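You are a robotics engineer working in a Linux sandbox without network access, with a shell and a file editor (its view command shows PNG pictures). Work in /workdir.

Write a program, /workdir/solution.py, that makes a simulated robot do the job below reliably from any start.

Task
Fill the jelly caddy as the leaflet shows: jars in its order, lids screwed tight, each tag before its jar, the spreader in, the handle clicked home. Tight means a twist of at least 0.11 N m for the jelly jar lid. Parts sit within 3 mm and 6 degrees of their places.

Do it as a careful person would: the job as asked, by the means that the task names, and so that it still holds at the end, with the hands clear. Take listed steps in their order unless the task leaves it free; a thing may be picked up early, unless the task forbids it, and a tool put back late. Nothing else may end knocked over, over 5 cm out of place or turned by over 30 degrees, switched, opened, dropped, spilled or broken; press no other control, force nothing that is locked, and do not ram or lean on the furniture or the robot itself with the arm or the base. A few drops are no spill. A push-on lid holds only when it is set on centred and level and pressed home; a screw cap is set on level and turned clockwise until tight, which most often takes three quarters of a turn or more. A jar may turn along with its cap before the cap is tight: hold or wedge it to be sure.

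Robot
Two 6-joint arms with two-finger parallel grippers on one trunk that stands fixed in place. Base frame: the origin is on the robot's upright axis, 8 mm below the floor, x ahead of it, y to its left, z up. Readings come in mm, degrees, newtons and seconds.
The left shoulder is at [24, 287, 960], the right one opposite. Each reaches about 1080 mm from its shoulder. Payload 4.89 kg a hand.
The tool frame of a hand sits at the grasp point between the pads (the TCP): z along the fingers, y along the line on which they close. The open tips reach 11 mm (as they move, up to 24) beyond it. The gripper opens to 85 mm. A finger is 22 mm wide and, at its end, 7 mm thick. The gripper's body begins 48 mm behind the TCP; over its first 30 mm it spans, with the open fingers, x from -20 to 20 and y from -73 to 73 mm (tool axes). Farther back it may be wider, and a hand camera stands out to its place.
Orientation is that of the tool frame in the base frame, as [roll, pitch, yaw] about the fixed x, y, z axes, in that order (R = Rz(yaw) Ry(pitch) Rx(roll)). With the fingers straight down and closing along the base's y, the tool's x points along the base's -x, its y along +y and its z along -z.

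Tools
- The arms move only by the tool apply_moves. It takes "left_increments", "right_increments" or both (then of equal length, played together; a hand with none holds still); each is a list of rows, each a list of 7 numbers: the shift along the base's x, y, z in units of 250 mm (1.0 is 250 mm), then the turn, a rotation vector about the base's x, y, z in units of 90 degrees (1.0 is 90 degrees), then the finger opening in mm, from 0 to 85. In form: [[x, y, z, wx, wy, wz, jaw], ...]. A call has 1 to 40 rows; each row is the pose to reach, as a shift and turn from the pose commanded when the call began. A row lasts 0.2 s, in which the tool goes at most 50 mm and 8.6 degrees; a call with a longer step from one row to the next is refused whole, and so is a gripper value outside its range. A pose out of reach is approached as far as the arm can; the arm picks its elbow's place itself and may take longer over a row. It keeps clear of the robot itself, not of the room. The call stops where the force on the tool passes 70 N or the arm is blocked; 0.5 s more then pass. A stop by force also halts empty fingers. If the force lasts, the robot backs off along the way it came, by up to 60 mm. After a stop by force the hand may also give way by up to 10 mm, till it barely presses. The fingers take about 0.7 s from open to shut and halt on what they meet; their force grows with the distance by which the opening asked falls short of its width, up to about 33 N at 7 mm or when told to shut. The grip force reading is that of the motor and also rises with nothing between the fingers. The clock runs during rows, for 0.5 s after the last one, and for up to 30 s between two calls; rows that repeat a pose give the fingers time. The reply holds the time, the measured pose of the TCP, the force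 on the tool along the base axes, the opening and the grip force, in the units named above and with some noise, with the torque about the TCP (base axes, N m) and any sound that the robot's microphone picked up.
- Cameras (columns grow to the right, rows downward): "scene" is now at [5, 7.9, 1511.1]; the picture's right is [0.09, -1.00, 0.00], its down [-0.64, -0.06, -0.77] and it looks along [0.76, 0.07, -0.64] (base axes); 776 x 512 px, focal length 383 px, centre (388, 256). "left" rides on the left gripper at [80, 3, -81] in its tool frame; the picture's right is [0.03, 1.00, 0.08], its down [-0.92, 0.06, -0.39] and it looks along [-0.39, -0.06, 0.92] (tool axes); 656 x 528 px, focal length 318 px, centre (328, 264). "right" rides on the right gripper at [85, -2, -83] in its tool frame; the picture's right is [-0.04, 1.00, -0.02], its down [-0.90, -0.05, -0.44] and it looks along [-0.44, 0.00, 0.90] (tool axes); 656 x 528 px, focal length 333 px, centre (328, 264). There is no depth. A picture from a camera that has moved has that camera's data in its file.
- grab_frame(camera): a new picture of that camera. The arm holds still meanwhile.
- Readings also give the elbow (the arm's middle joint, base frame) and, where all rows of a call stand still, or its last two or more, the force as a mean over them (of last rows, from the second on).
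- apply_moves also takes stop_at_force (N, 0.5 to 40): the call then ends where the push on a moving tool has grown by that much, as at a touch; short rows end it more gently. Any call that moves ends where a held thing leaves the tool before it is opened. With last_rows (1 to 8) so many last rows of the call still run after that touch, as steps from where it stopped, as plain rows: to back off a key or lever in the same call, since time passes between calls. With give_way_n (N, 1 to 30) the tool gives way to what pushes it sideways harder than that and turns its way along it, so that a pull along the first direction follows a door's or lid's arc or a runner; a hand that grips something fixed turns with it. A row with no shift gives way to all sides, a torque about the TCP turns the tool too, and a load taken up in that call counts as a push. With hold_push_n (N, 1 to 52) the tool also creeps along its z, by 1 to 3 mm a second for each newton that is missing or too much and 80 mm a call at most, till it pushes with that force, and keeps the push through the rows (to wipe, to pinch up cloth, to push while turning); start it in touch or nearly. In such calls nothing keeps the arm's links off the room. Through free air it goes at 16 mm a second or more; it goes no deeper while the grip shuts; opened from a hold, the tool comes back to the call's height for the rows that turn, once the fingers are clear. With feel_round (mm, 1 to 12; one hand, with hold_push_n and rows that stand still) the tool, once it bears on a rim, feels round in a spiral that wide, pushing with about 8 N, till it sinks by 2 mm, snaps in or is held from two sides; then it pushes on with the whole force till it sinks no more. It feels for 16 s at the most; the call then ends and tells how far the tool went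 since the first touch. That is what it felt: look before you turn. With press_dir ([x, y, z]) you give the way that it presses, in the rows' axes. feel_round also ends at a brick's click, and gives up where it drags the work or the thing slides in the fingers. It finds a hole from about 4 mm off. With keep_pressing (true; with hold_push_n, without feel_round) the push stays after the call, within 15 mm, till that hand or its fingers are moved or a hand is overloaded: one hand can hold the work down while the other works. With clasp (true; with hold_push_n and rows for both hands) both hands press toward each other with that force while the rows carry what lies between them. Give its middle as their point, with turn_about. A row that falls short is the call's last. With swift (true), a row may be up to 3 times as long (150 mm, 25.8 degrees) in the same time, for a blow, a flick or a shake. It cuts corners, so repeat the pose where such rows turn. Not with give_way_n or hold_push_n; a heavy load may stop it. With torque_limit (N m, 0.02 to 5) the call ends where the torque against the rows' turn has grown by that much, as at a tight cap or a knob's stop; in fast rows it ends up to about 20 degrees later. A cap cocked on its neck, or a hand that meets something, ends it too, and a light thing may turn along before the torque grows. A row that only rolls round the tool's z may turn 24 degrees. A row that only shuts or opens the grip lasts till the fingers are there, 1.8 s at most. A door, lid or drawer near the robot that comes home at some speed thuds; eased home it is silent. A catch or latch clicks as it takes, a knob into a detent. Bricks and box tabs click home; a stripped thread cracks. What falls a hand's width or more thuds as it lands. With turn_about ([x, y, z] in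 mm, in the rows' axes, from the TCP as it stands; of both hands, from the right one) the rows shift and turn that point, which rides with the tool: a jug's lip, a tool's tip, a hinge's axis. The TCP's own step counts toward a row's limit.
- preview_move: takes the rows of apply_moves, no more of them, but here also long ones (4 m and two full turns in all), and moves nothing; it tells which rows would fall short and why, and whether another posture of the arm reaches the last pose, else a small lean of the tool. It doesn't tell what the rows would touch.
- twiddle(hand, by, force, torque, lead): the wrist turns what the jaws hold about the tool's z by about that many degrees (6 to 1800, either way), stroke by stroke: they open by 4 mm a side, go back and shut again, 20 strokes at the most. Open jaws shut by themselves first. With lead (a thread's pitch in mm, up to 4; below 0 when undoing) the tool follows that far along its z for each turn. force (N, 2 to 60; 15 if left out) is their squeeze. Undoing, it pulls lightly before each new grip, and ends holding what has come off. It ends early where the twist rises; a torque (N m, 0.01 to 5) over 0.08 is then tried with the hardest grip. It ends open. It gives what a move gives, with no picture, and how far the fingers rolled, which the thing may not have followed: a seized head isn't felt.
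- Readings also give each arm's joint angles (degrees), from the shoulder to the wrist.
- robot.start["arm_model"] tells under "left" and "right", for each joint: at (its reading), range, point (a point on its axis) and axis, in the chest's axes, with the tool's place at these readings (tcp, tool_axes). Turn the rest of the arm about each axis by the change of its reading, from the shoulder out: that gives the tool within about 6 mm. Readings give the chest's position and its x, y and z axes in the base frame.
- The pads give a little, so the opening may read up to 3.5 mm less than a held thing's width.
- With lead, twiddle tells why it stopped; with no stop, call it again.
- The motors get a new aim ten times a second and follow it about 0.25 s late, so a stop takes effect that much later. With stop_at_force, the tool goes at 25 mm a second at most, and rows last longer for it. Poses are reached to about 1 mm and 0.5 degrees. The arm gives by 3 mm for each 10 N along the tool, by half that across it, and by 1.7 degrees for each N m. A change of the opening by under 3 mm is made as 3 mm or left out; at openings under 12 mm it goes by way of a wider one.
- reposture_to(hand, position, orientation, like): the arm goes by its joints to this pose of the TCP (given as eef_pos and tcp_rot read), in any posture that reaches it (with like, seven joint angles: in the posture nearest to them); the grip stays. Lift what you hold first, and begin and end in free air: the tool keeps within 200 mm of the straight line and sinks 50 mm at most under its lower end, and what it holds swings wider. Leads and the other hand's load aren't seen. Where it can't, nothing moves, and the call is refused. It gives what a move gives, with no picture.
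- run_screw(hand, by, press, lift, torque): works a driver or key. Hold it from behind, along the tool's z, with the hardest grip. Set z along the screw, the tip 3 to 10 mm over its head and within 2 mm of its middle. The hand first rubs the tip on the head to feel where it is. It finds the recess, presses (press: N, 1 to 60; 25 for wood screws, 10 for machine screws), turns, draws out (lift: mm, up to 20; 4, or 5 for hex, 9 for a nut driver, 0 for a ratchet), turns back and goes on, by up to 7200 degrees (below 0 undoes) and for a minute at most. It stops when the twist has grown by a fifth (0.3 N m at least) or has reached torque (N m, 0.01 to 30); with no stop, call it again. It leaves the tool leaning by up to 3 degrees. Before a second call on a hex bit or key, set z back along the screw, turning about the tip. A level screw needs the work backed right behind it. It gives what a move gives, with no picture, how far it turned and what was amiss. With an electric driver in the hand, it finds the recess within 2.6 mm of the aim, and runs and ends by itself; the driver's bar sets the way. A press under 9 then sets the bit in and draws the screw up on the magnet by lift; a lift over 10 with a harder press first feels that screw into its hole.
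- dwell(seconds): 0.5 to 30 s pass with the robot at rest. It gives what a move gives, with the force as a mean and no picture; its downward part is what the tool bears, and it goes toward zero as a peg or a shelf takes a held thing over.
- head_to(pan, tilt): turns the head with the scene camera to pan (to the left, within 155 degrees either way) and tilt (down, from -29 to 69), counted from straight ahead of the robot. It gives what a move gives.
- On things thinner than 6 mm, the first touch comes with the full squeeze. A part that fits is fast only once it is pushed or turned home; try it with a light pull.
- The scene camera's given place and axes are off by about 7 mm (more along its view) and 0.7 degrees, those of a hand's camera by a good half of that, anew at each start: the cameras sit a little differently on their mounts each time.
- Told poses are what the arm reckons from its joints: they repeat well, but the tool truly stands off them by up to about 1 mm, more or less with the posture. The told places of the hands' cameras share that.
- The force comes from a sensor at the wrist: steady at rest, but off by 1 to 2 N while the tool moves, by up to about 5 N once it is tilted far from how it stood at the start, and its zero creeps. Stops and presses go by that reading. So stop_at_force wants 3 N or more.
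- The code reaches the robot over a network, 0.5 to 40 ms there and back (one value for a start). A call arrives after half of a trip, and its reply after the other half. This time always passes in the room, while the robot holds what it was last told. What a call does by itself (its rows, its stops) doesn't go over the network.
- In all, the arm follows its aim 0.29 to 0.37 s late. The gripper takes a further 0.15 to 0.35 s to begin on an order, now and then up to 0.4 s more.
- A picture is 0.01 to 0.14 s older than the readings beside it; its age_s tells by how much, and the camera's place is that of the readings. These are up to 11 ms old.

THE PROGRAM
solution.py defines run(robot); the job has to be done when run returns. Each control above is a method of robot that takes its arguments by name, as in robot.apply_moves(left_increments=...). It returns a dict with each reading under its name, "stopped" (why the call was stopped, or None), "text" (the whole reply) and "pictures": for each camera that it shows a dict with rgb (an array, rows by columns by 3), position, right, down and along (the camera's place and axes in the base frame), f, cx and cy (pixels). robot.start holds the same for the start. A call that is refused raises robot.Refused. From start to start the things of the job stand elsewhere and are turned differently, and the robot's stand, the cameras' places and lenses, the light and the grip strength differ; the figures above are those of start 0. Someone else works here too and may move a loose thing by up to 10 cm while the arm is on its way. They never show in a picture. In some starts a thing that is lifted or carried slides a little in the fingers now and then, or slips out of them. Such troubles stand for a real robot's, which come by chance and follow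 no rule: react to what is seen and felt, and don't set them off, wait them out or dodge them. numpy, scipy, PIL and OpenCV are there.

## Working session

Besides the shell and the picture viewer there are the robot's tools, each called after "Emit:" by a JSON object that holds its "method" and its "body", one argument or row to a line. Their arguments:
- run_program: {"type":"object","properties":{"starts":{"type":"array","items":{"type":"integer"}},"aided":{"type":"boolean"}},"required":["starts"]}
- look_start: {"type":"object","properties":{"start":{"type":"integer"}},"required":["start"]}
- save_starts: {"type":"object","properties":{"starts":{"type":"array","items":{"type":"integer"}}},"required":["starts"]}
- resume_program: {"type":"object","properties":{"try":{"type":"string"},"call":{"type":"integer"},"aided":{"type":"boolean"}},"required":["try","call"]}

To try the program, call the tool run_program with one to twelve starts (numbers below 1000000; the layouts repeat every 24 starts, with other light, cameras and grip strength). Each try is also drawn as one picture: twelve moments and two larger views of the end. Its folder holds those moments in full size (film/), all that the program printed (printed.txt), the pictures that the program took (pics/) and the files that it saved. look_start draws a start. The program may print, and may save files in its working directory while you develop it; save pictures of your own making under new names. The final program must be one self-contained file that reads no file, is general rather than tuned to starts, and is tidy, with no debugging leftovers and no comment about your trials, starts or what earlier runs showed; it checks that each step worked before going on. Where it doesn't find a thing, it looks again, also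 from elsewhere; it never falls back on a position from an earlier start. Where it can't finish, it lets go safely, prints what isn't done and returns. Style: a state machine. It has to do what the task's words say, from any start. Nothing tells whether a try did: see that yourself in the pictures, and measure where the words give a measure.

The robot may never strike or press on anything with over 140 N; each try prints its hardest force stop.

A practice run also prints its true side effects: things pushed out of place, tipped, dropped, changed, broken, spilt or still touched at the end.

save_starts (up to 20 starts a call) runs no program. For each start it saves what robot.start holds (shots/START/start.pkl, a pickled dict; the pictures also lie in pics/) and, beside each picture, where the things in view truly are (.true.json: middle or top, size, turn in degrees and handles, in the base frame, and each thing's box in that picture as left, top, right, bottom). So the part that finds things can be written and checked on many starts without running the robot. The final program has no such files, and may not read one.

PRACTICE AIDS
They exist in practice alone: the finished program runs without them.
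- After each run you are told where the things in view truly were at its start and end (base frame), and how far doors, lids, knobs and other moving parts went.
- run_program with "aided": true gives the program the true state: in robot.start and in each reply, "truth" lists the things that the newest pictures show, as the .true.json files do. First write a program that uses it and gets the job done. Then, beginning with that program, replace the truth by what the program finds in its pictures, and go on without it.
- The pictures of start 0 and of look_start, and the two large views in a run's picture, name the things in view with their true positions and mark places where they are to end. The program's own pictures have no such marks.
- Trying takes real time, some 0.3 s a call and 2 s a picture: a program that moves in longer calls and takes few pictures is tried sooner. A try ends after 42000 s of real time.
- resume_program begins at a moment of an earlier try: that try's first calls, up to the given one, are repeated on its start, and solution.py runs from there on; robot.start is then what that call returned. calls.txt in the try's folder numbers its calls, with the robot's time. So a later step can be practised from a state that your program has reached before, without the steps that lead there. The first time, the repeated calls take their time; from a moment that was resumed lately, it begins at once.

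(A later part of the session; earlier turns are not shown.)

```bash
cd /workdir && ls src dev && wc -l src/*.py && cat src/10_geometry.py src/20_parts.py
```

```text
dev:
base.py
build.py
cal0.py
ed.py
exp.py
lg.sh
par.sh
resume.py
sheet.py
show.py
sol.py
spy.py
t1.py
t10.py
t11.py
t12.py
t13.py
t14.py
t15.py
t16.py
t17.py
t2.py
t3.py
t4.py
t5.py
t6.py
t7.py
t8.py
t9.py
tools.py
truth.py
watch.py
x.py

src:
10_geometry.py
20_parts.py
30_vision.py
35_calibration.py
40_search.py
45_bench.py
50_arm.py
60_planner.py
70_job.py
  141 src/10_geometry.py
  253 src/20_parts.py
  180 src/30_vision.py
   48 src/35_calibration.py
  199 src/40_search.py
  230 src/45_bench.py
  152 src/50_arm.py
  288 src/60_planner.py
  393 src/70_job.py
 1884 total
"""Fill the jelly caddy as its leaflet shows: tags, jars, lids, spreader, handle.

Lengths are in mm, angles in degrees and poses are 4 x 4 matrices in the base frame.
"""
from dataclasses import dataclass, field
from enum import Enum, auto
from functools import lru_cache
from itertools import islice, product

import cv2
import numpy as np
from scipy.ndimage import gaussian_filter1d, maximum_filter1d
from scipy.optimize import least_squares
from scipy.spatial import ConvexHull, KDTree
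from scipy.spatial.distance import cdist
from scipy.spatial.transform import Rotation

UP = np.array([0.0, 0.0, 1.0])


class Trouble(Exception):
    """A step did not work."""


# ---------------------------------------------------------------- geometry

def shift(x=0.0, y=0.0, z=0.0):
    pose = np.eye(4)
    pose[:3, 3] = x, y, z
    return pose


def turn(x=0.0, y=0.0, z=0.0):
    pose = np.eye(4)
    pose[:3, :3] = cv2.Rodrigues(np.radians([x, y, z]))[0]
    return pose


def twist(step):
    return shift(*step[:3]) @ turn(*step[3:6])


def untwist(pose):
    return np.r_[pose[:3, 3], Rotation.from_matrix(pose[:3, :3]).as_rotvec(degrees=True)]


def inverse(pose):
    return np.linalg.inv(pose)


def carry(pose, points):
    return np.asarray(points, float) @ pose[:3, :3].T + pose[:3, 3]


def unit(vectors):
    return vectors / np.maximum(np.linalg.norm(vectors, axis=-1, keepdims=True), 1e-9)


def yaw_of(pose):
    return float(np.degrees(np.arctan2(pose[1, 0], pose[0, 0])))


def lean_of(pose):
    return float(np.degrees(np.arccos(np.clip(pose[2, 2], -1, 1))))


def apart(a, b):
    """The distance and the angle between two poses."""
    step = untwist(inverse(a) @ b)
    return np.linalg.norm(step[:3]), np.linalg.norm(step[3:])


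def rectangle(half_x, half_y, x=0.0, y=0.0):
    return np.array([[-1, -1], [1, -1], [1, 1], [-1, 1]]) * [half_x, half_y] + [x, y]


def polygon(radius, corners, x=0.0, y=0.0):
    angles = (np.arange(corners) + 0.5) * 2 * np.pi / corners
    return radius * np.c_[np.cos(angles), np.sin(angles)] + [x, y]


def at_height(outline, z):
    return np.c_[outline, np.full(len(outline), z)]


def spaced(a, b, gap):
    """Points along a line, about a gap apart and short of its ends."""
    count = max(1, round(np.linalg.norm(b - a) / gap))
    return a + (b - a) * ((np.arange(count) + 0.5) / count)[:, None]


class Solid:
    """A convex body, given by its corners."""

    def __init__(self, corners):
        self.corners = np.asarray(corners, float)
        self.hull = ConvexHull(self.corners)
        self.planes = np.unique(self.hull.equations.round(5) + 0.0, axis=0)

    def heights(self, points):
        return points @ self.planes[:, :3].T + self.planes[:, 3]

    def distance(self, points):
        return self.heights(points).max(axis=1)

    def hides(self, points, eye, grow):
        """Which of the points the body, grown a little, hides from the eye."""
        near, far = self.heights(points) - grow, self.heights(eye) - grow
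        cut = near / np.where(near == far, 1e-9, near - far)
        enters = np.where(near > far, cut, 0).max(axis=1)
        leaves = np.where(near < far, cut, 1).min(axis=1)
        return enters < leaves

    def edges(self):
        """Each edge's two ends and the normals of the faces that meet in it."""
        hull = self.hull
        for face, neighbours in enumerate(hull.neighbors):
            for k, other in enumerate(neighbours):
                first, second = hull.equations[[face, other], :3]
                if other > face and first @ second < 0.99999:
                    yield *self.corners[np.delete(hull.simplices[face], k)], first, second

    def skin(self, gap):
        """Points all over the surface, about a gap apart."""
        points = []
        for a, b, c in self.corners[self.hull.simplices]:
            count = int(np.linalg.norm([a - b, b - c, c - a], axis=1).max() / gap) + 2
            u, v = np.mgrid[0:1:count * 1j, 0:1:count * 1j].reshape(2, -1, 1)
            points.append((a + u * (b - a) + v * (c - a))[(u + v)[:, 0] < 1.001])
        points = np.concatenate([self.corners, *points])
        return points[np.unique(np.round(points / gap), axis=0, return_index=True)[1]]


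def prism(outline, low, high, axes="xyz"):
    """An outline drawn out from low to high; axes names its two axes and then the third."""
    corners = np.r_[at_height(outline, low), at_height(outline, high)]
    return Solid(corners[:, [axes.index(axis) for axis in "xyz"]])


def box(xs, ys, zs):
    return Solid(list(product(xs, ys, zs)))


# ---------------------------------------------------------------- the parts of the kit
# Sizes are nominal; the kit's own scale is measured on the caddy. Each part's origin is
# the middle of its foot.

HUES = {"grape": 90, "cherry": 165, "peach": 192, "lemon": 216, "mint": 280}
PITCH = 65.0
CADDY_HALF, CADDY_TOP, CADDY_FLOOR = (186.4, 47.8), 21.0, 8.0
POCKET_Y, SLOT_Y, MORTISE_X, SPREADER_HOLE = 2.9, -38.2, 173.0, (97.5, 40.2)
HOLDER_HALF, HOLDER_TOP, HOLDER_FLOOR = (90.5, 40.5), 15.8, 6.0
HOLDER_SLOTS = [(x, y) for y in (-21.7, 21.7) for x in (-57.2, 0.0, 57.2)]
TAG_LENGTH, TAG_THICKNESS, TAG_TOP = 42.0, 4.9, 34.3
JAR_FLATS, JAR_CORNERS, JAR_SHOULDER, JAR_TOP = 44.0, 50.8, 43.5, 61.0
NECK_RADIUS, JELLY_RADIUS, JELLY_TOP = 18.5, 15.5, 56.0
LID_RADIUS, LID_TOP, LID_DROP, THREAD_PITCH = 20.6, 11.4, 4.2, 4.0
SPREADER_THICKNESS, SPREADER_TOP = 5.6, 87.2
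BAR_RADIUS, BAR_HEIGHT, HANDLE_TOP = 8.5, 114.0, 129.5
LEAFLET_HALF, LEAFLET_LENGTH, LEAFLET_FACE = 211.0, 304.0, shift(z=2.5) @ turn(x=60)
DRAWN_TAGS = np.linspace((-85.5, 205, 0), (-25.5, 197, 0), 5)
DRAWN_JARS = np.linspace((19, 204, 0), (79, 195.5, 0), 5)


def marking(outline, height, dark=False, facing=0, normal=UP):
    """Lines on a level face; with facing, only those that face toward (1) or from (-1) the eye."""
    ring = at_height(outline, height)
    return [(a, b, normal, facing * np.cross(unit(b - a), UP) if facing else normal, True, dark, False)
            for a, b in zip(ring, np.roll(ring, -1, axis=0))]


class Shape:
    """Convex solids and markings, with the edge points that a camera can see of them.

    Plain solids take up room but show no edge of their own; hollows are open at the top.
    """

    def __init__(self, solids, markings=(), plain=(), hollows=(), gap=2.5):
        self.solids, self.hollows = [*solids, *plain], hollows
        lines = [(*edge, edge[2] @ edge[3] < 0.7, False, True)
                 for solid in solids for edge in solid.edges()]
        lines += [line for group in markings for line in group]
        rows = np.array([[*point, *unit(b - a), *first, *second, *flags]
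                         for a, b, first, second, *flags in lines for point in spaced(a, b, gap)])
        self.points, self.tangents, self.first, self.second = np.split(rows[:, :12], 4, axis=1)
        self.sharp, self.dark, self.bodily = rows[:, 12:].T > 0
        self.corners = np.concatenate([solid.corners for solid in self.solids])
        self.middle = (self.corners.min(axis=0) + self.corners.max(axis=0)) / 2
        self.radius = np.linalg.norm(self.corners - self.middle, axis=1).max()
        spread = self.points.var(axis=0)
        self.gyration = np.sqrt(spread.sum() - spread)
        skin = np.concatenate([solid.skin(6) for solid in (*self.solids, *hollows)])
        self.skin = skin[self.distance(skin) < 0.1]

    def distance(self, points):
        outside = np.min([solid.distance(points) for solid in self.solids], axis=0)
        return np.max([outside, *(-hollow.distance(points) for hollow in self.hollows)], axis=0)

    def hides(self, points, eye, grow):
        hidden = np.any([solid.hides(points, eye, grow) for solid in self.solids], axis=0)
        for hollow in self.hollows:
            rise = (self.corners[:, 2].max() - points[:, 2:]) / (eye[2] - points[:, 2:])
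            mouth = points + rise * (eye - points)
            hidden &= np.maximum(hollow.distance(points), hollow.distance(mouth)) > -1
        return hidden

    def shown(self, eye):
        """Which edge points show from an eye that is given in the shape's own frame."""
        sight = unit(eye - self.points)
        first, second = (sight * self.first).sum(axis=1), (sight * self.second).sum(axis=1)
        shown = (self.bodily & (first * second < 0)) | (self.sharp & (first > 0) & (second > 0))
        for solid in self.solids:
            chosen = shown & self.bodily
            shown[chosen] = ~solid.hides(self.points[chosen], eye, -0.05)
        return shown


def caddy_shape():
    pockets = [polygon(26.0, 6, PITCH * k, POCKET_Y) for k in range(-2, 3)]
    holes = pockets + [rectangle(21.3, 2.7, PITCH * k, SLOT_Y) for k in range(-2, 3)]
    holes += [rectangle(6.0, 19.2, side * MORTISE_X) for side in (-1, 1)]
    holes += [rectangle(5.0, 3.1, *SPREADER_HOLE)]
    return Shape([prism(rectangle(*CADDY_HALF), 0, CADDY_TOP)],
                 [marking(hole, CADDY_TOP, dark=True) for hole in holes],
                 hollows=[prism(pocket, CADDY_FLOOR, 2 * CADDY_TOP) for pocket in pockets], gap=4)


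def holder_shape():
    return Shape([prism(rectangle(*HOLDER_HALF), 0, HOLDER_TOP)], gap=4)


def tag_shape():
    return Shape([prism(rectangle(TAG_LENGTH / 2, TAG_THICKNESS / 2), 0, TAG_TOP)], gap=1.6)


def jar_shape():
    mouth = polygon(JELLY_RADIUS, 72)
    return Shape([prism(polygon(JAR_CORNERS / 2, 6), 1, JAR_SHOULDER)],
                 [marking(mouth, JAR_TOP, facing=1), marking(mouth, JELLY_TOP, facing=-1)],
                 [prism(polygon(NECK_RADIUS, 16), JAR_SHOULDER, JAR_TOP)])


def lid_shape():
    inside = polygon(LID_RADIUS - 1.3, 60)
    return Shape([prism(polygon(LID_RADIUS, 60), 0, LID_TOP)],
                 [marking(inside, 0, facing=1, normal=-UP),
                  marking(inside, LID_TOP - 1.5, facing=-1, normal=-UP)])


def mirrored(half):
    return np.r_[half, np.array(half)[::-1] * [-1, 1]]


def spreader_shape():
    half = SPREADER_THICKNESS / 2
    blade = mirrored([(4.7, 49), (10.4, 62), (11.2, 80), (8, 85.3), (3, SPREADER_TOP)])
    return Shape([prism(rectangle(4.7, half), 0, 49), prism(blade, -half, half, "xzy")], gap=1.8)


def handle_shape():
    post = mirrored([(18.3, 0), (19.1, 13), (13.4, 117), (11.6, 123), (6.7, 128), (1, HANDLE_TOP)])
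    solids = [prism(post, x - 5.5, x + 5.5, "yzx") for x in (-MORTISE_X, MORTISE_X)]
    bar = prism(polygon(BAR_RADIUS, 24, 0, BAR_HEIGHT), 5.5 - MORTISE_X, MORTISE_X - 5.5, "yzx")
    return Shape([*solids, bar], gap=4)


def leaflet_shape():
    sheet = at_height(rectangle(LEAFLET_HALF, LEAFLET_LENGTH / 2, 0, LEAFLET_LENGTH / 2), 0)
    board = Solid(carry(LEAFLET_FACE, np.r_[sheet, sheet - UP]))
    rules = [[(x, 8, 0), (x, 273, 0)] for x in np.linspace(-201, 201, 5)]
    rules += [[(-201, y, 0), (201, y, 0)] for y in np.linspace(8, 273, 3)]
    normal = LEAFLET_FACE[:3, 2]
    return Shape([board], [[(*carry(LEAFLET_FACE, rule), normal, normal, True, False)
                            for rule in rules]], gap=10)


@dataclass(frozen=True)
class Kind:
    shape: Shape
    count: int = 1
    symmetry: int = 360  # the least turn after which it is the same
    level: float = 0.0  # the height of the outline by which it is searched
    seats: tuple = ()  # where its foot comes to rest in the caddy, before any fastening
    depth: float = CADDY_TOP - CADDY_FLOOR  # how far it sinks into its seat
    rests: tuple = ((0, 0),)  # the turns about x and y in which it can be left on the table


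def row_of_seats(y, z):
    return tuple((PITCH * k, y, z) for k in range(-2, 3))


KINDS = {
    "leaflet": Kind(leaflet_shape()),
    "caddy": Kind(caddy_shape(), 1, 360, CADDY_TOP),
    "holder": Kind(holder_shape(), 1, 180, HOLDER_TOP),
    "spreader": Kind(spreader_shape(), 1, 180, SPREADER_TOP - 2, ((*SPREADER_HOLE, CADDY_FLOOR),),
                     rests=((90, 0),)),
    "tag": Kind(tag_shape(), 5, 180, TAG_TOP, row_of_seats(SLOT_Y, CADDY_FLOOR),
                rests=((0, 0), (90, 0), (0, 90))),
    "handle": Kind(handle_shape(), 1, 180, BAR_HEIGHT, ((0, 0, CADDY_FLOOR),)),
    "jar": Kind(jar_shape(), 5, 60, JELLY_TOP + 2, row_of_seats(POCKET_Y, CADDY_FLOOR),
                rests=((0, 0), (0, 90))),
    "lid": Kind(lid_shape(), 5, 20, LID_TOP - 1,
                row_of_seats(POCKET_Y, CADDY_FLOOR + JAR_TOP - LID_DROP), LID_DROP,
                rests=((0, 0), (0, 90))),
}


@dataclass(eq=False)
class Thing:
    kind: str
    pose: np.ndarray
    scale: float = 1.0
    flavour: str = ""
    guests: list = field(default_factory=list)  # what stands in it and moves with it

    def __str__(self):
        return f"the {self.flavour} {self.kind}".replace("  ", " ")

    @property
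    def shape(self):
        return KINDS[self.kind].shape

    @property
    def middle(self):
        return self.outward(self.shape.middle)

    @property
    def skin(self):
        return self.outward(self.shape.skin)

    def outward(self, points):
        return carry(self.pose, np.asarray(points) * self.scale)

    def inward(self, points):
        return (points - self.pose[:3, 3]) @ self.pose[:3, :3] / self.scale

    def distance(self, points):
        return self.shape.distance(self.inward(points))

    def hides(self, points, eye, grow=0.0):
        return self.shape.hides(self.inward(points), self.inward(eye), grow)

    def frame(self, x=0.0, y=0.0, z=0.0):
        """The pose of a spot on the thing, given in nominal sizes."""
        return self.pose @ shift(*(np.array([x, y, z]) * self.scale))

    def at(self, pose):
        return Thing(self.kind, pose, self.scale, self.flavour)

    def resting(self, attitude, height):
        """The pose in which the thing lies at a height over the origin, turned as given."""
        turned = self.at(attitude)
        foot = turned.outward(self.shape.corners)[:, 2].min()
        return shift(*-turned.middle[:2], height - foot) @ attitude

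    def alike(self, pose):
        """All poses in which the thing is the same as in one."""
        return [pose @ turn(z=yaw) for yaw in range(0, 360, KINDS[self.kind].symmetry)]

    def move_to(self, pose):
        for guest in self.guests:
            guest.pose = pose @ inverse(self.pose) @ guest.pose
        self.pose = pose


# ---------------------------------------------------------------- the hand's own shape

def tip_length(opening):
    """How far the finger tips reach beyond the TCP."""
    return 10.8 + 0.945 * (np.sqrt(57.15 ** 2 - (opening / 2 - 4.9) ** 2) - 43.0)


@lru_cache(maxsize=None)
def finger_solids(opening):
    half, tip = opening / 2, tip_length(opening)
    elbow = -64 - 0.3 * opening
    solids = [prism(mirrored([(24, -48), (43, -82), (38, -100)]), -19, 19, "yzx")]
    for side in (-1, 1):
        link = np.array([(half + 2, tip - 41), (half + 31, tip - 44), (half + 34, tip - 50),
                         (70, elbow), (66, elbow - 8), (8, -84)]) * [side, 1]
        solids += [box((-11, 11), (side * half, side * (half + 7)), (tip - 8, tip)),
                   box((-11, 11), (side * half, side * (half + 13.5)), (tip - 43, tip - 6)),
                   prism(link, -18, 18, "yzx")]
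    return solids


WRIST_SOLIDS = [prism(polygon(43, 8), -300, -96), box((30, 103), (-19, 19), (-128, -80)),
                box((-56, -30), (-19, 19), (-124, -84))]
HAND_SPINE = np.array([(0, 0, -40), (0, 0, -140), (50, 0, -100)])


def lowest(pose, solids):
    return min((solid.corners @ pose[2, :3]).min() for solid in solids) + pose[2, 3]
```

```bash
cd /workdir && cat src/70_job.py
```

```text
# ---------------------------------------------------------------- the job

STEPS = ("tag", "jar", "lid", "spreader", "handle")
TIGHT_TORQUE = 0.19
LEAST_TURN, MOST_TURN, TIGHTENING_TURN = 150, 1200, 50
MOST_TROUBLES = 14
# Sideways offsets with which a part is offered to its seat, one after the other.
OFFERS = np.r_[[(0, 0), (0, 0)], polygon(0.9, 6), polygon(1.8, 10)]


def thread(tool, angle, pitch=THREAD_PITCH, step=8.0):
    """Tool poses that follow a thread through an angle."""
    angles = np.linspace(0, angle, int(np.ceil(abs(angle) / step)) + 1)[1:]
    return [tool @ shift(z=pitch * part / 360) @ turn(z=part) for part in angles]


class State(Enum):
    FIND_CADDY = auto()
    CALIBRATE = auto()
    READ_LEAFLET = auto()
    SURVEY = auto()
    CHOOSE = auto()
    APPROACH = auto()
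    GRASP = auto()
    CARRY = auto()
    SET_DOWN = auto()
    ALIGN = auto()
    INSERT = auto()
    SCREW = auto()
    TIGHTEN = auto()
    LET_GO = auto()
    PRESS = auto()
    RECOVER = auto()
    FINISH = auto()


class Job:
    """The state machine. Each state has a method of its name that returns the next state."""

    def __init__(self, robot):
        self.robot = robot
        self.arms = [Arm(robot, "right"), Arm(robot, "left")]
        self.caddy, self.leaflet = Thing("caddy", np.eye(4)), Thing("leaflet", np.eye(4))
        self.bench = None
        self.seats = []
        self.seat = None  # the seat that is being filled
        self.move = None  # the pick and place that is under way
        self.hold = None  # the held part's pose in the tool frame
        self.offers = 0
        self.idle_twist = 0.0  # what the wrist reads when it twists nothing
        self.troubles = 0
        self.surveyed = False  # whether nothing was touched since the last survey

    def run(self, state):
        while state:
            try:
                state = getattr(self, state.name.lower())()
            except (Trouble, self.robot.Refused) as trouble:
                print(f"{state.name}: {trouble}")
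                self.troubles += 1
                state = {State.FINISH: None, State.RECOVER: State.FINISH}.get(state, State.RECOVER)

    # ------------------------------------------------------------ moving about

    def other(self, arm):
        return self.arms[arm is self.arms[0]]

    def travel(self, arm, goal):
        """Take an arm to a goal, with the other one out of its way."""
        self.park(self.other(arm))
        self.go(arm, goal)

    def go(self, arm, goal):
        goal = arm.drawn_in(goal, 1)
        if self.hold is not None and arm is self.move.arm:
            poses = Planner(self.bench, self.move.thing).route(arm, goal, self.hold)
        else:
            poses = Planner(self.bench).route(arm, goal) if self.bench else arm.line(arm.aim, goal, 35)
        stopped = arm.play(poses)
        if stopped or apart(arm.pose, goal)[0] > 10:
            raise Trouble(f"the {arm.side} arm did not arrive: {stopped or 'it fell short'}")

    def park(self, arm):
        rest = arm.pointing((430, 700 * arm.sign, 1080))
        if apart(arm.pose, rest)[0] > 10:
            self.go(arm, rest)
        arm.jaw = WIDE_OPEN

    def look_from(self, arm, pose):
        self.travel(arm, pose)
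        return arm.look()

    def jitter(self):
        """A shift that makes each new look after a trouble one from elsewhere."""
        dice = np.random.default_rng(self.troubles)
        return dice.uniform((-50, -50, 0), (20, 50, 30)) * (self.troubles > 0)

    # ------------------------------------------------------------ getting to know the table

    def find_caddy(self):
        self.bench = None
        for arm in self.arms:
            self.park(arm)
            arm.mount[:] = np.eye(4)
        self.robot.head_to(pan=float(self.jitter()[1] / 3), tilt=40.0)
        views = [View(self.robot.grab_frame(camera="scene")["pictures"]["scene"], np.eye(4))]
        height = USUAL_TABLE_HEIGHT + self.jitter()[1] / 2
        self.caddy = Thing("caddy", shift(z=height))
        poses = candidates(self.caddy, views, WORK_AREA, height + CADDY_TOP, 4, [])
        if best_of(self.caddy, poses, views, [(15, 15, 15, 0, 0, 3)]) < GOOD_FIT:
            raise Trouble("the caddy is not to be seen")
        poses = [shift(x, y, height) @ turn(z=-90)
                 for x, y in product(range(900, 1201, 100), range(-500, 501, 100))]
        if best_of(self.leaflet, poses, views, [(80, 80, 0, 0, 0, 25), (20, 20, 15, 0, 0, 6)]) < GOOD_FIT:
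            raise Trouble("the leaflet is not to be seen")
        return State.CALIBRATE

    def calibrate(self):
        top, views = self.caddy.outward((0, 0, CADDY_TOP)), []
        top[2] = USUAL_TABLE_HEIGHT + CADDY_TOP
        for arm in self.arms:
            over = arm.drawn_in(arm.pointing(top + (0, 50 * arm.sign, 175)), 5)
            for pose in (arm.rolled(over, 0), arm.rolled(over, -125), arm.rolled(over, 125),
                         arm.pointing(top + (-40, 170 * arm.sign, 180), -75 * arm.sign, 28),
                         arm.pointing(top + (-130, 0, 170), 0, 30),
                         arm.pointing(top + (-60, 60 * arm.sign, 175), 0, -20)):
                views.append(self.look_from(arm, pose))
        poses = [self.caddy.frame(PITCH * k) @ turn(z=yaw) for k, yaw in product((-1, 0, 1), (0, 180))]
        best_of(self.caddy, poses, views[:1], [(30, 30, 35, 0, 0, 4)])
        if min(Calibration(self.caddy, [arm.mount for arm in self.arms]).run(views)) < GOOD_FIT:
            raise Trouble("the views of the caddy do not agree")
        self.bench = Bench(self.caddy, self.leaflet)
        return State.READ_LEAFLET

    def read_leaflet(self):
        leaflet, readings = self.leaflet, []
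        leaflet.pose[2, 3] = self.bench.table
        for arm, distance in zip(self.arms, (380, 300)):
            point = leaflet.outward(carry(LEAFLET_FACE, (0, 170, 0))) + self.jitter() / 2
            view = self.look_from(arm, arm.watching(point, yaw_of(leaflet.pose) + 90, 45, distance))
            if best_of(leaflet, [leaflet.pose], [view], [(50, 35, 0, 0, 0, 6), (10, 10, 0, 0, 0, 2)]) > GOOD_FIT:
                readings += [read_row(leaflet, view, row) for row in (DRAWN_TAGS, DRAWN_JARS)]
        order = max(filter(None, readings), key=readings.count, default=None)
        if not order or readings.count(order) < 2:
            raise Trouble("the leaflet could not be read")
        print("The leaflet shows:", ", ".join(order))
        self.seats = [Seat(kind, spot, order[k] if KINDS[kind].count > 1 else "",
                           fastened=kind not in ("lid", "handle"))
                      for kind in STEPS for k, spot in enumerate(KINDS[kind].seats)]
        return State.SURVEY

    def survey(self):
        views = []
        for arm in sorted(self.arms, key=lambda arm: -arm.pose[0, 3]):
            if arm.jaw < WIDE_OPEN:
                self.park(arm)
            for x, y, tilt in ((520, 130, -5), (740, 130, -10), (800, 130, 20),
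                               (820, 450, 20), (740, 450, -10), (520, 450, -5)):
                spot = np.array([x, y * arm.sign, self.bench.table + 270]) + self.jitter()
                views.append(self.look_from(arm, arm.pointing(spot, 0, tilt)))
        self.bench.take_stock(views)
        if self.bench.missing():
            raise Trouble("not all found: " + ", ".join(self.bench.missing()))
        self.surveyed = True
        return State.CHOOSE

    # ------------------------------------------------------------ picking and placing

    def undone(self):
        return [seat for seat in self.seats if not (seat.fastened and self.bench.occupant(seat))]

    def choose(self):
        bench, undone = self.bench, self.undone()
        if not undone:
            return State.FINISH if self.surveyed else State.SURVEY
        self.surveyed, self.offers = False, 0
        seats = [seat for seat in undone if seat.kind == undone[0].kind]
        seated = [bench.occupant(seat) for seat in self.seats]
        if seats[0].kind == "handle" and bench.occupant(seats[0]):
            self.seat = seats[0]
            return State.PRESS
        pairs = [(seat, bench.occupant(seat)) for seat in seats if bench.occupant(seat)]
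        pairs += sorted(((seat, thing) for seat, thing in product(seats, bench.things)
                         if seat.takes(thing) and thing not in seated),
                        key=lambda pair: np.linalg.norm(bench.caddy.outward(pair[0].spot) - pair[1].middle))
        plans = list(product((Planner.move_to_seat, Planner.move_to_stopover), pairs))
        plans += [(Planner.move_to_stopover, pair) for pair in self.in_the_way(pairs[0][1])]
        for plan, (seat, thing) in plans:
            self.seat, self.move = seat, plan(Planner(bench, thing), self.arms, seat)
            if self.move:
                return State.APPROACH
        raise Trouble(f"no grasp brings {seats[0]} to its seat")

    def in_the_way(self, wanted):
        """The loose parts that stand close to a wanted one, each with a seat, the tallest first."""
        seated = [self.bench.occupant(seat) for seat in self.seats]
        near = [part for part in self.bench.all(*STEPS) if part is not wanted and part not in seated
                and cdist(part.skin[:, :2], wanted.skin[:, :2]).min() < 130]
        return [(next(seat for seat in self.undone() if seat.takes(part)), part)
                for part in sorted(near, key=lambda part: -part.middle[2])]

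    def approach(self):
        arm, thing, grasp = self.move.arm, self.move.thing, self.move.grasp
        arm.jaw = max(arm.jaw, grasp.opening) if arm.jaw < grasp.opening else grasp.opening
        view = self.look_from(arm, thing.pose @ grasp.pose @ shift(z=-BACK))
        scope = {"lid": (5, 5, 0, 0, 0, 0), "handle": (3, 3, 0, 0, 0, 0.5)}
        if not self.bench.track(thing, [view], scope.get(thing.kind, (4, 4, 0, 0, 0, 3))):
            raise Trouble(f"{thing} is no longer where it was")
        return State.GRASP

    def grasp(self):
        arm, thing, grasp = self.move.arm, self.move.thing, self.move.grasp
        goal = thing.pose @ grasp.pose
        if arm.move(goal @ shift(z=-5), 4, stop_at_force=7) or arm.steer(goal, 2, stop_at_force=7):
            raise Trouble(f"the hand met something on its way to {thing}")
        arm.grip(0)
        if not -4 < arm.opening - grasp.width < 3:
            raise Trouble(f"the fingers missed {thing}")
        self.hold = inverse(arm.pose) @ thing.pose
        self.hold[1, 3] = inverse(grasp.pose)[1, 3]
        on_its_jar = thing.kind == "lid" and thing is self.bench.occupant(self.seat)
        self.bench.remove(thing)
        return State.SCREW if on_its_jar else State.CARRY

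    def check_hold(self):
        if not -4 < self.move.arm.opening - self.move.grasp.width < 4:
            raise Trouble(f"{self.move.thing} slipped out of the fingers")

    def carry(self):
        arm, seat = self.move.arm, self.move.seat
        raised = shift(z=RISE) @ arm.aim
        if arm.play(arm.line(arm.aim, raised, 5) + arm.line(raised, raised @ shift(z=-BACK), 15)):
            raise Trouble(f"{self.move.thing} could not be lifted: {arm.reply['stopped']}")
        self.check_hold()
        hover = shift(z=RISE) @ self.move.goal @ inverse(self.hold)
        self.travel(arm, hover @ shift(z=-BACK))
        self.check_hold()
        if arm.move(hover, 5, stop_at_force=7):
            raise Trouble(f"{self.move.thing} was stopped on its way down")
        return State.ALIGN if seat else State.SET_DOWN

    def measure_hold(self, views):
        """See how the part sits in the fingers, as it may have slid in them."""
        arm, thing = self.move.arm, self.move.thing
        self.check_hold()
        thing.pose = arm.pose @ self.hold
        pads = arm.pose @ shift(z=tip_length(arm.opening) - 8)
        spin = 6 if thing.kind == "handle" else 0.7
        for scope in ((5, 1, 5, spin, 6, 0.7), (14, 1, 14, 3 * spin, 30, 2)):
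            thing.pose = arm.pose @ self.hold
            support = fit(thing, views, scope, self.bench.things, pads)
            if support > 0.6:
                break
        if support < 0.3:
            raise Trouble(f"{thing} does not sit in the fingers as it should")
        self.hold = inverse(arm.pose) @ thing.pose

    def upright_goal(self):
        """The pose at which the held part is to be left; a round one keeps its heading."""
        goal, thing = self.move.goal, self.move.thing
        return goal @ turn(z=yaw_of(inverse(goal) @ thing.pose)) if thing.kind == "lid" else goal

    def set_down(self):
        arm = self.move.arm
        self.measure_hold([arm.look()])
        goal = self.upright_goal() @ inverse(self.hold)
        if not arm.steer(shift(z=4) @ goal, 4, stop_at_force=5):
            arm.steer(shift(z=-3) @ goal, 0.6, stop_at_force=3)
        return State.LET_GO

    def align(self):
        arm, thing, caddy, bench = self.move.arm, self.move.thing, self.caddy, self.bench
        in_caddy, views = inverse(caddy.pose) @ self.move.goal, [arm.look()]
        thing.pose = arm.pose @ self.hold
        others = [*bench.things, thing]
        if fit(caddy, views, (8, 8, 1, 0, 0, 3), others, grow=2) < GOOD_FIT:
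            raise Trouble("the caddy is no longer where it was")
        witness = self.other(arm)
        lookout = Planner(bench, thing).lookout(witness, arm, self.seat)
        if lookout is not None:
            self.go(witness, lookout)
            view, pose = witness.look(arm), caddy.pose
            if fit(caddy, [view], (3, 3, 2, 0, 0, 0.5), others, grow=2) > GOOD_FIT:
                view.told = pose @ inverse(caddy.pose) @ view.told
                views.append(view)
            caddy.move_to(pose)
        self.move.goal = caddy.pose @ in_caddy
        self.measure_hold(views)
        caddy.move_to(shift(z=bench.table - caddy.pose[2, 3]) @ caddy.pose)
        return State.INSERT

    def insert(self):
        arm, thing, depth = self.move.arm, self.move.thing, KINDS[self.seat.kind].depth
        goal = shift(*OFFERS[self.offers]) @ self.upright_goal() @ inverse(self.hold)
        for height, step in ((depth + 8, 4), (depth + 5, 2), (depth + 2.5, 2), (-4, 1)):
            if arm.steer(shift(z=height) @ goal, step, stop_at_force=5):
                break
        self.check_hold()
        if arm.pose[2, 3] - goal[2, 3] < 2.2:
            self.seat.turned = 0.0
            return State.SCREW if thing.kind == "lid" else State.LET_GO
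        self.offers += 1
        arm.move(shift(z=goal[2, 3] + depth + 11 - arm.aim[2, 3]) @ arm.aim, 4)
        if self.offers == len(OFFERS):
            raise Trouble(f"{thing} does not go into its seat")
        return State.ALIGN

    def screw(self):
        """Turn the lid in long strokes until it begins to bind."""
        arm = self.move.arm
        while self.seat.turned < MOST_TURN:
            roll, self.idle_twist = arm.posture(arm.aim)[1], arm.torque[2]
            binds = arm.play(thread(arm.aim, ROLL_LIMIT - roll), hold_push_n=5, torque_limit=0.06)
            self.seat.turned += arm.posture(arm.aim)[1] - roll
            self.check_hold()
            if binds and arm.posture(arm.aim)[1] < ROLL_LIMIT - TIGHTENING_TURN:
                return State.TIGHTEN
            arm.grip(self.move.grasp.release)
            arm.play(thread(arm.aim, -ROLL_LIMIT - arm.posture(arm.aim)[1], pitch=0, step=15))
            arm.grip(0)
        raise Trouble(f"{self.seat} does not take the thread")

    def tighten(self):
        """Turn on in small steps, reading the twist at rest after each."""
        arm = self.move.arm
        for pose in thread(arm.aim, TIGHTENING_TURN, step=2.5):
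            arm.play([pose, pose])
            self.seat.turned += 2.5
            if arm.torque[2] - self.idle_twist > TIGHT_TORQUE:
                break
        else:
            return State.SCREW
        if self.seat.turned < LEAST_TURN:
            raise Trouble(f"{self.seat} is cocked")
        self.seat.fastened = True
        return State.LET_GO

    def let_go(self):
        arm, thing = self.move.arm, self.move.thing
        thing.pose, self.hold = self.move.goal, None
        if self.move.seat and thing.kind == "lid":
            thing.pose = thing.frame(z=-THREAD_PITCH)
        arm.grip(self.move.grasp.release)
        self.bench.add(thing)
        arm.move(arm.aim @ shift(z=-BACK))
        if not self.bench.confirm(thing, [arm.look()]):
            raise Trouble(f"{thing} did not stay where it was put")
        return State.CHOOSE

    def press(self):
        handle = self.bench.occupant(self.seat)
        bar, reach = handle.outward((0, 0, BAR_HEIGHT)), BAR_RADIUS + tip_length(0)
        options = [(arm, arm.pointing(bar, yaw_of(self.caddy.pose) + 90, tilt) @ shift(z=-reach))
                   for tilt, arm in product((0, 10, 20, 30), self.arms)]
        arm, touch = next((o for o in options if o[0].reaches(shift(z=20) @ o[1], 2)), options[-1])
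        arm.grip(0)
        self.travel(arm, shift(z=20) @ touch)
        if not arm.move(shift(z=-6) @ touch, 2, stop_at_force=6):
            raise Trouble("the handle is not under the fingers")
        for force in (15, 25, 35, 50):
            arm.play([arm.aim] * 10, hold_push_n=force, press_dir=[0, 0, -1])
        self.seat.fastened = True
        arm.move(shift(z=40) @ arm.aim)
        return State.CHOOSE

    # ------------------------------------------------------------ troubles and the end

    def recover(self):
        if self.move:
            arm = self.move.arm
            self.hold = None
            arm.grip(min(WIDE_OPEN, max(arm.jaw, arm.opening + 8)))
            arm.move(arm.aim @ shift(z=-BACK))
            self.move = None
        if self.troubles > MOST_TROUBLES:
            return State.FINISH
        return State.SURVEY if self.seats else State.FIND_CADDY

    def finish(self):
        if not self.seats:
            print("Not done: no part is in the caddy.")
        elif self.undone():
            print("Not done:", ", ".join(map(str, self.undone())))
        else:
            print("The caddy is filled.")
        for arm in self.arms:
            self.park(arm)


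def run(robot):
    Job(robot).run(State.FIND_CADDY)
```

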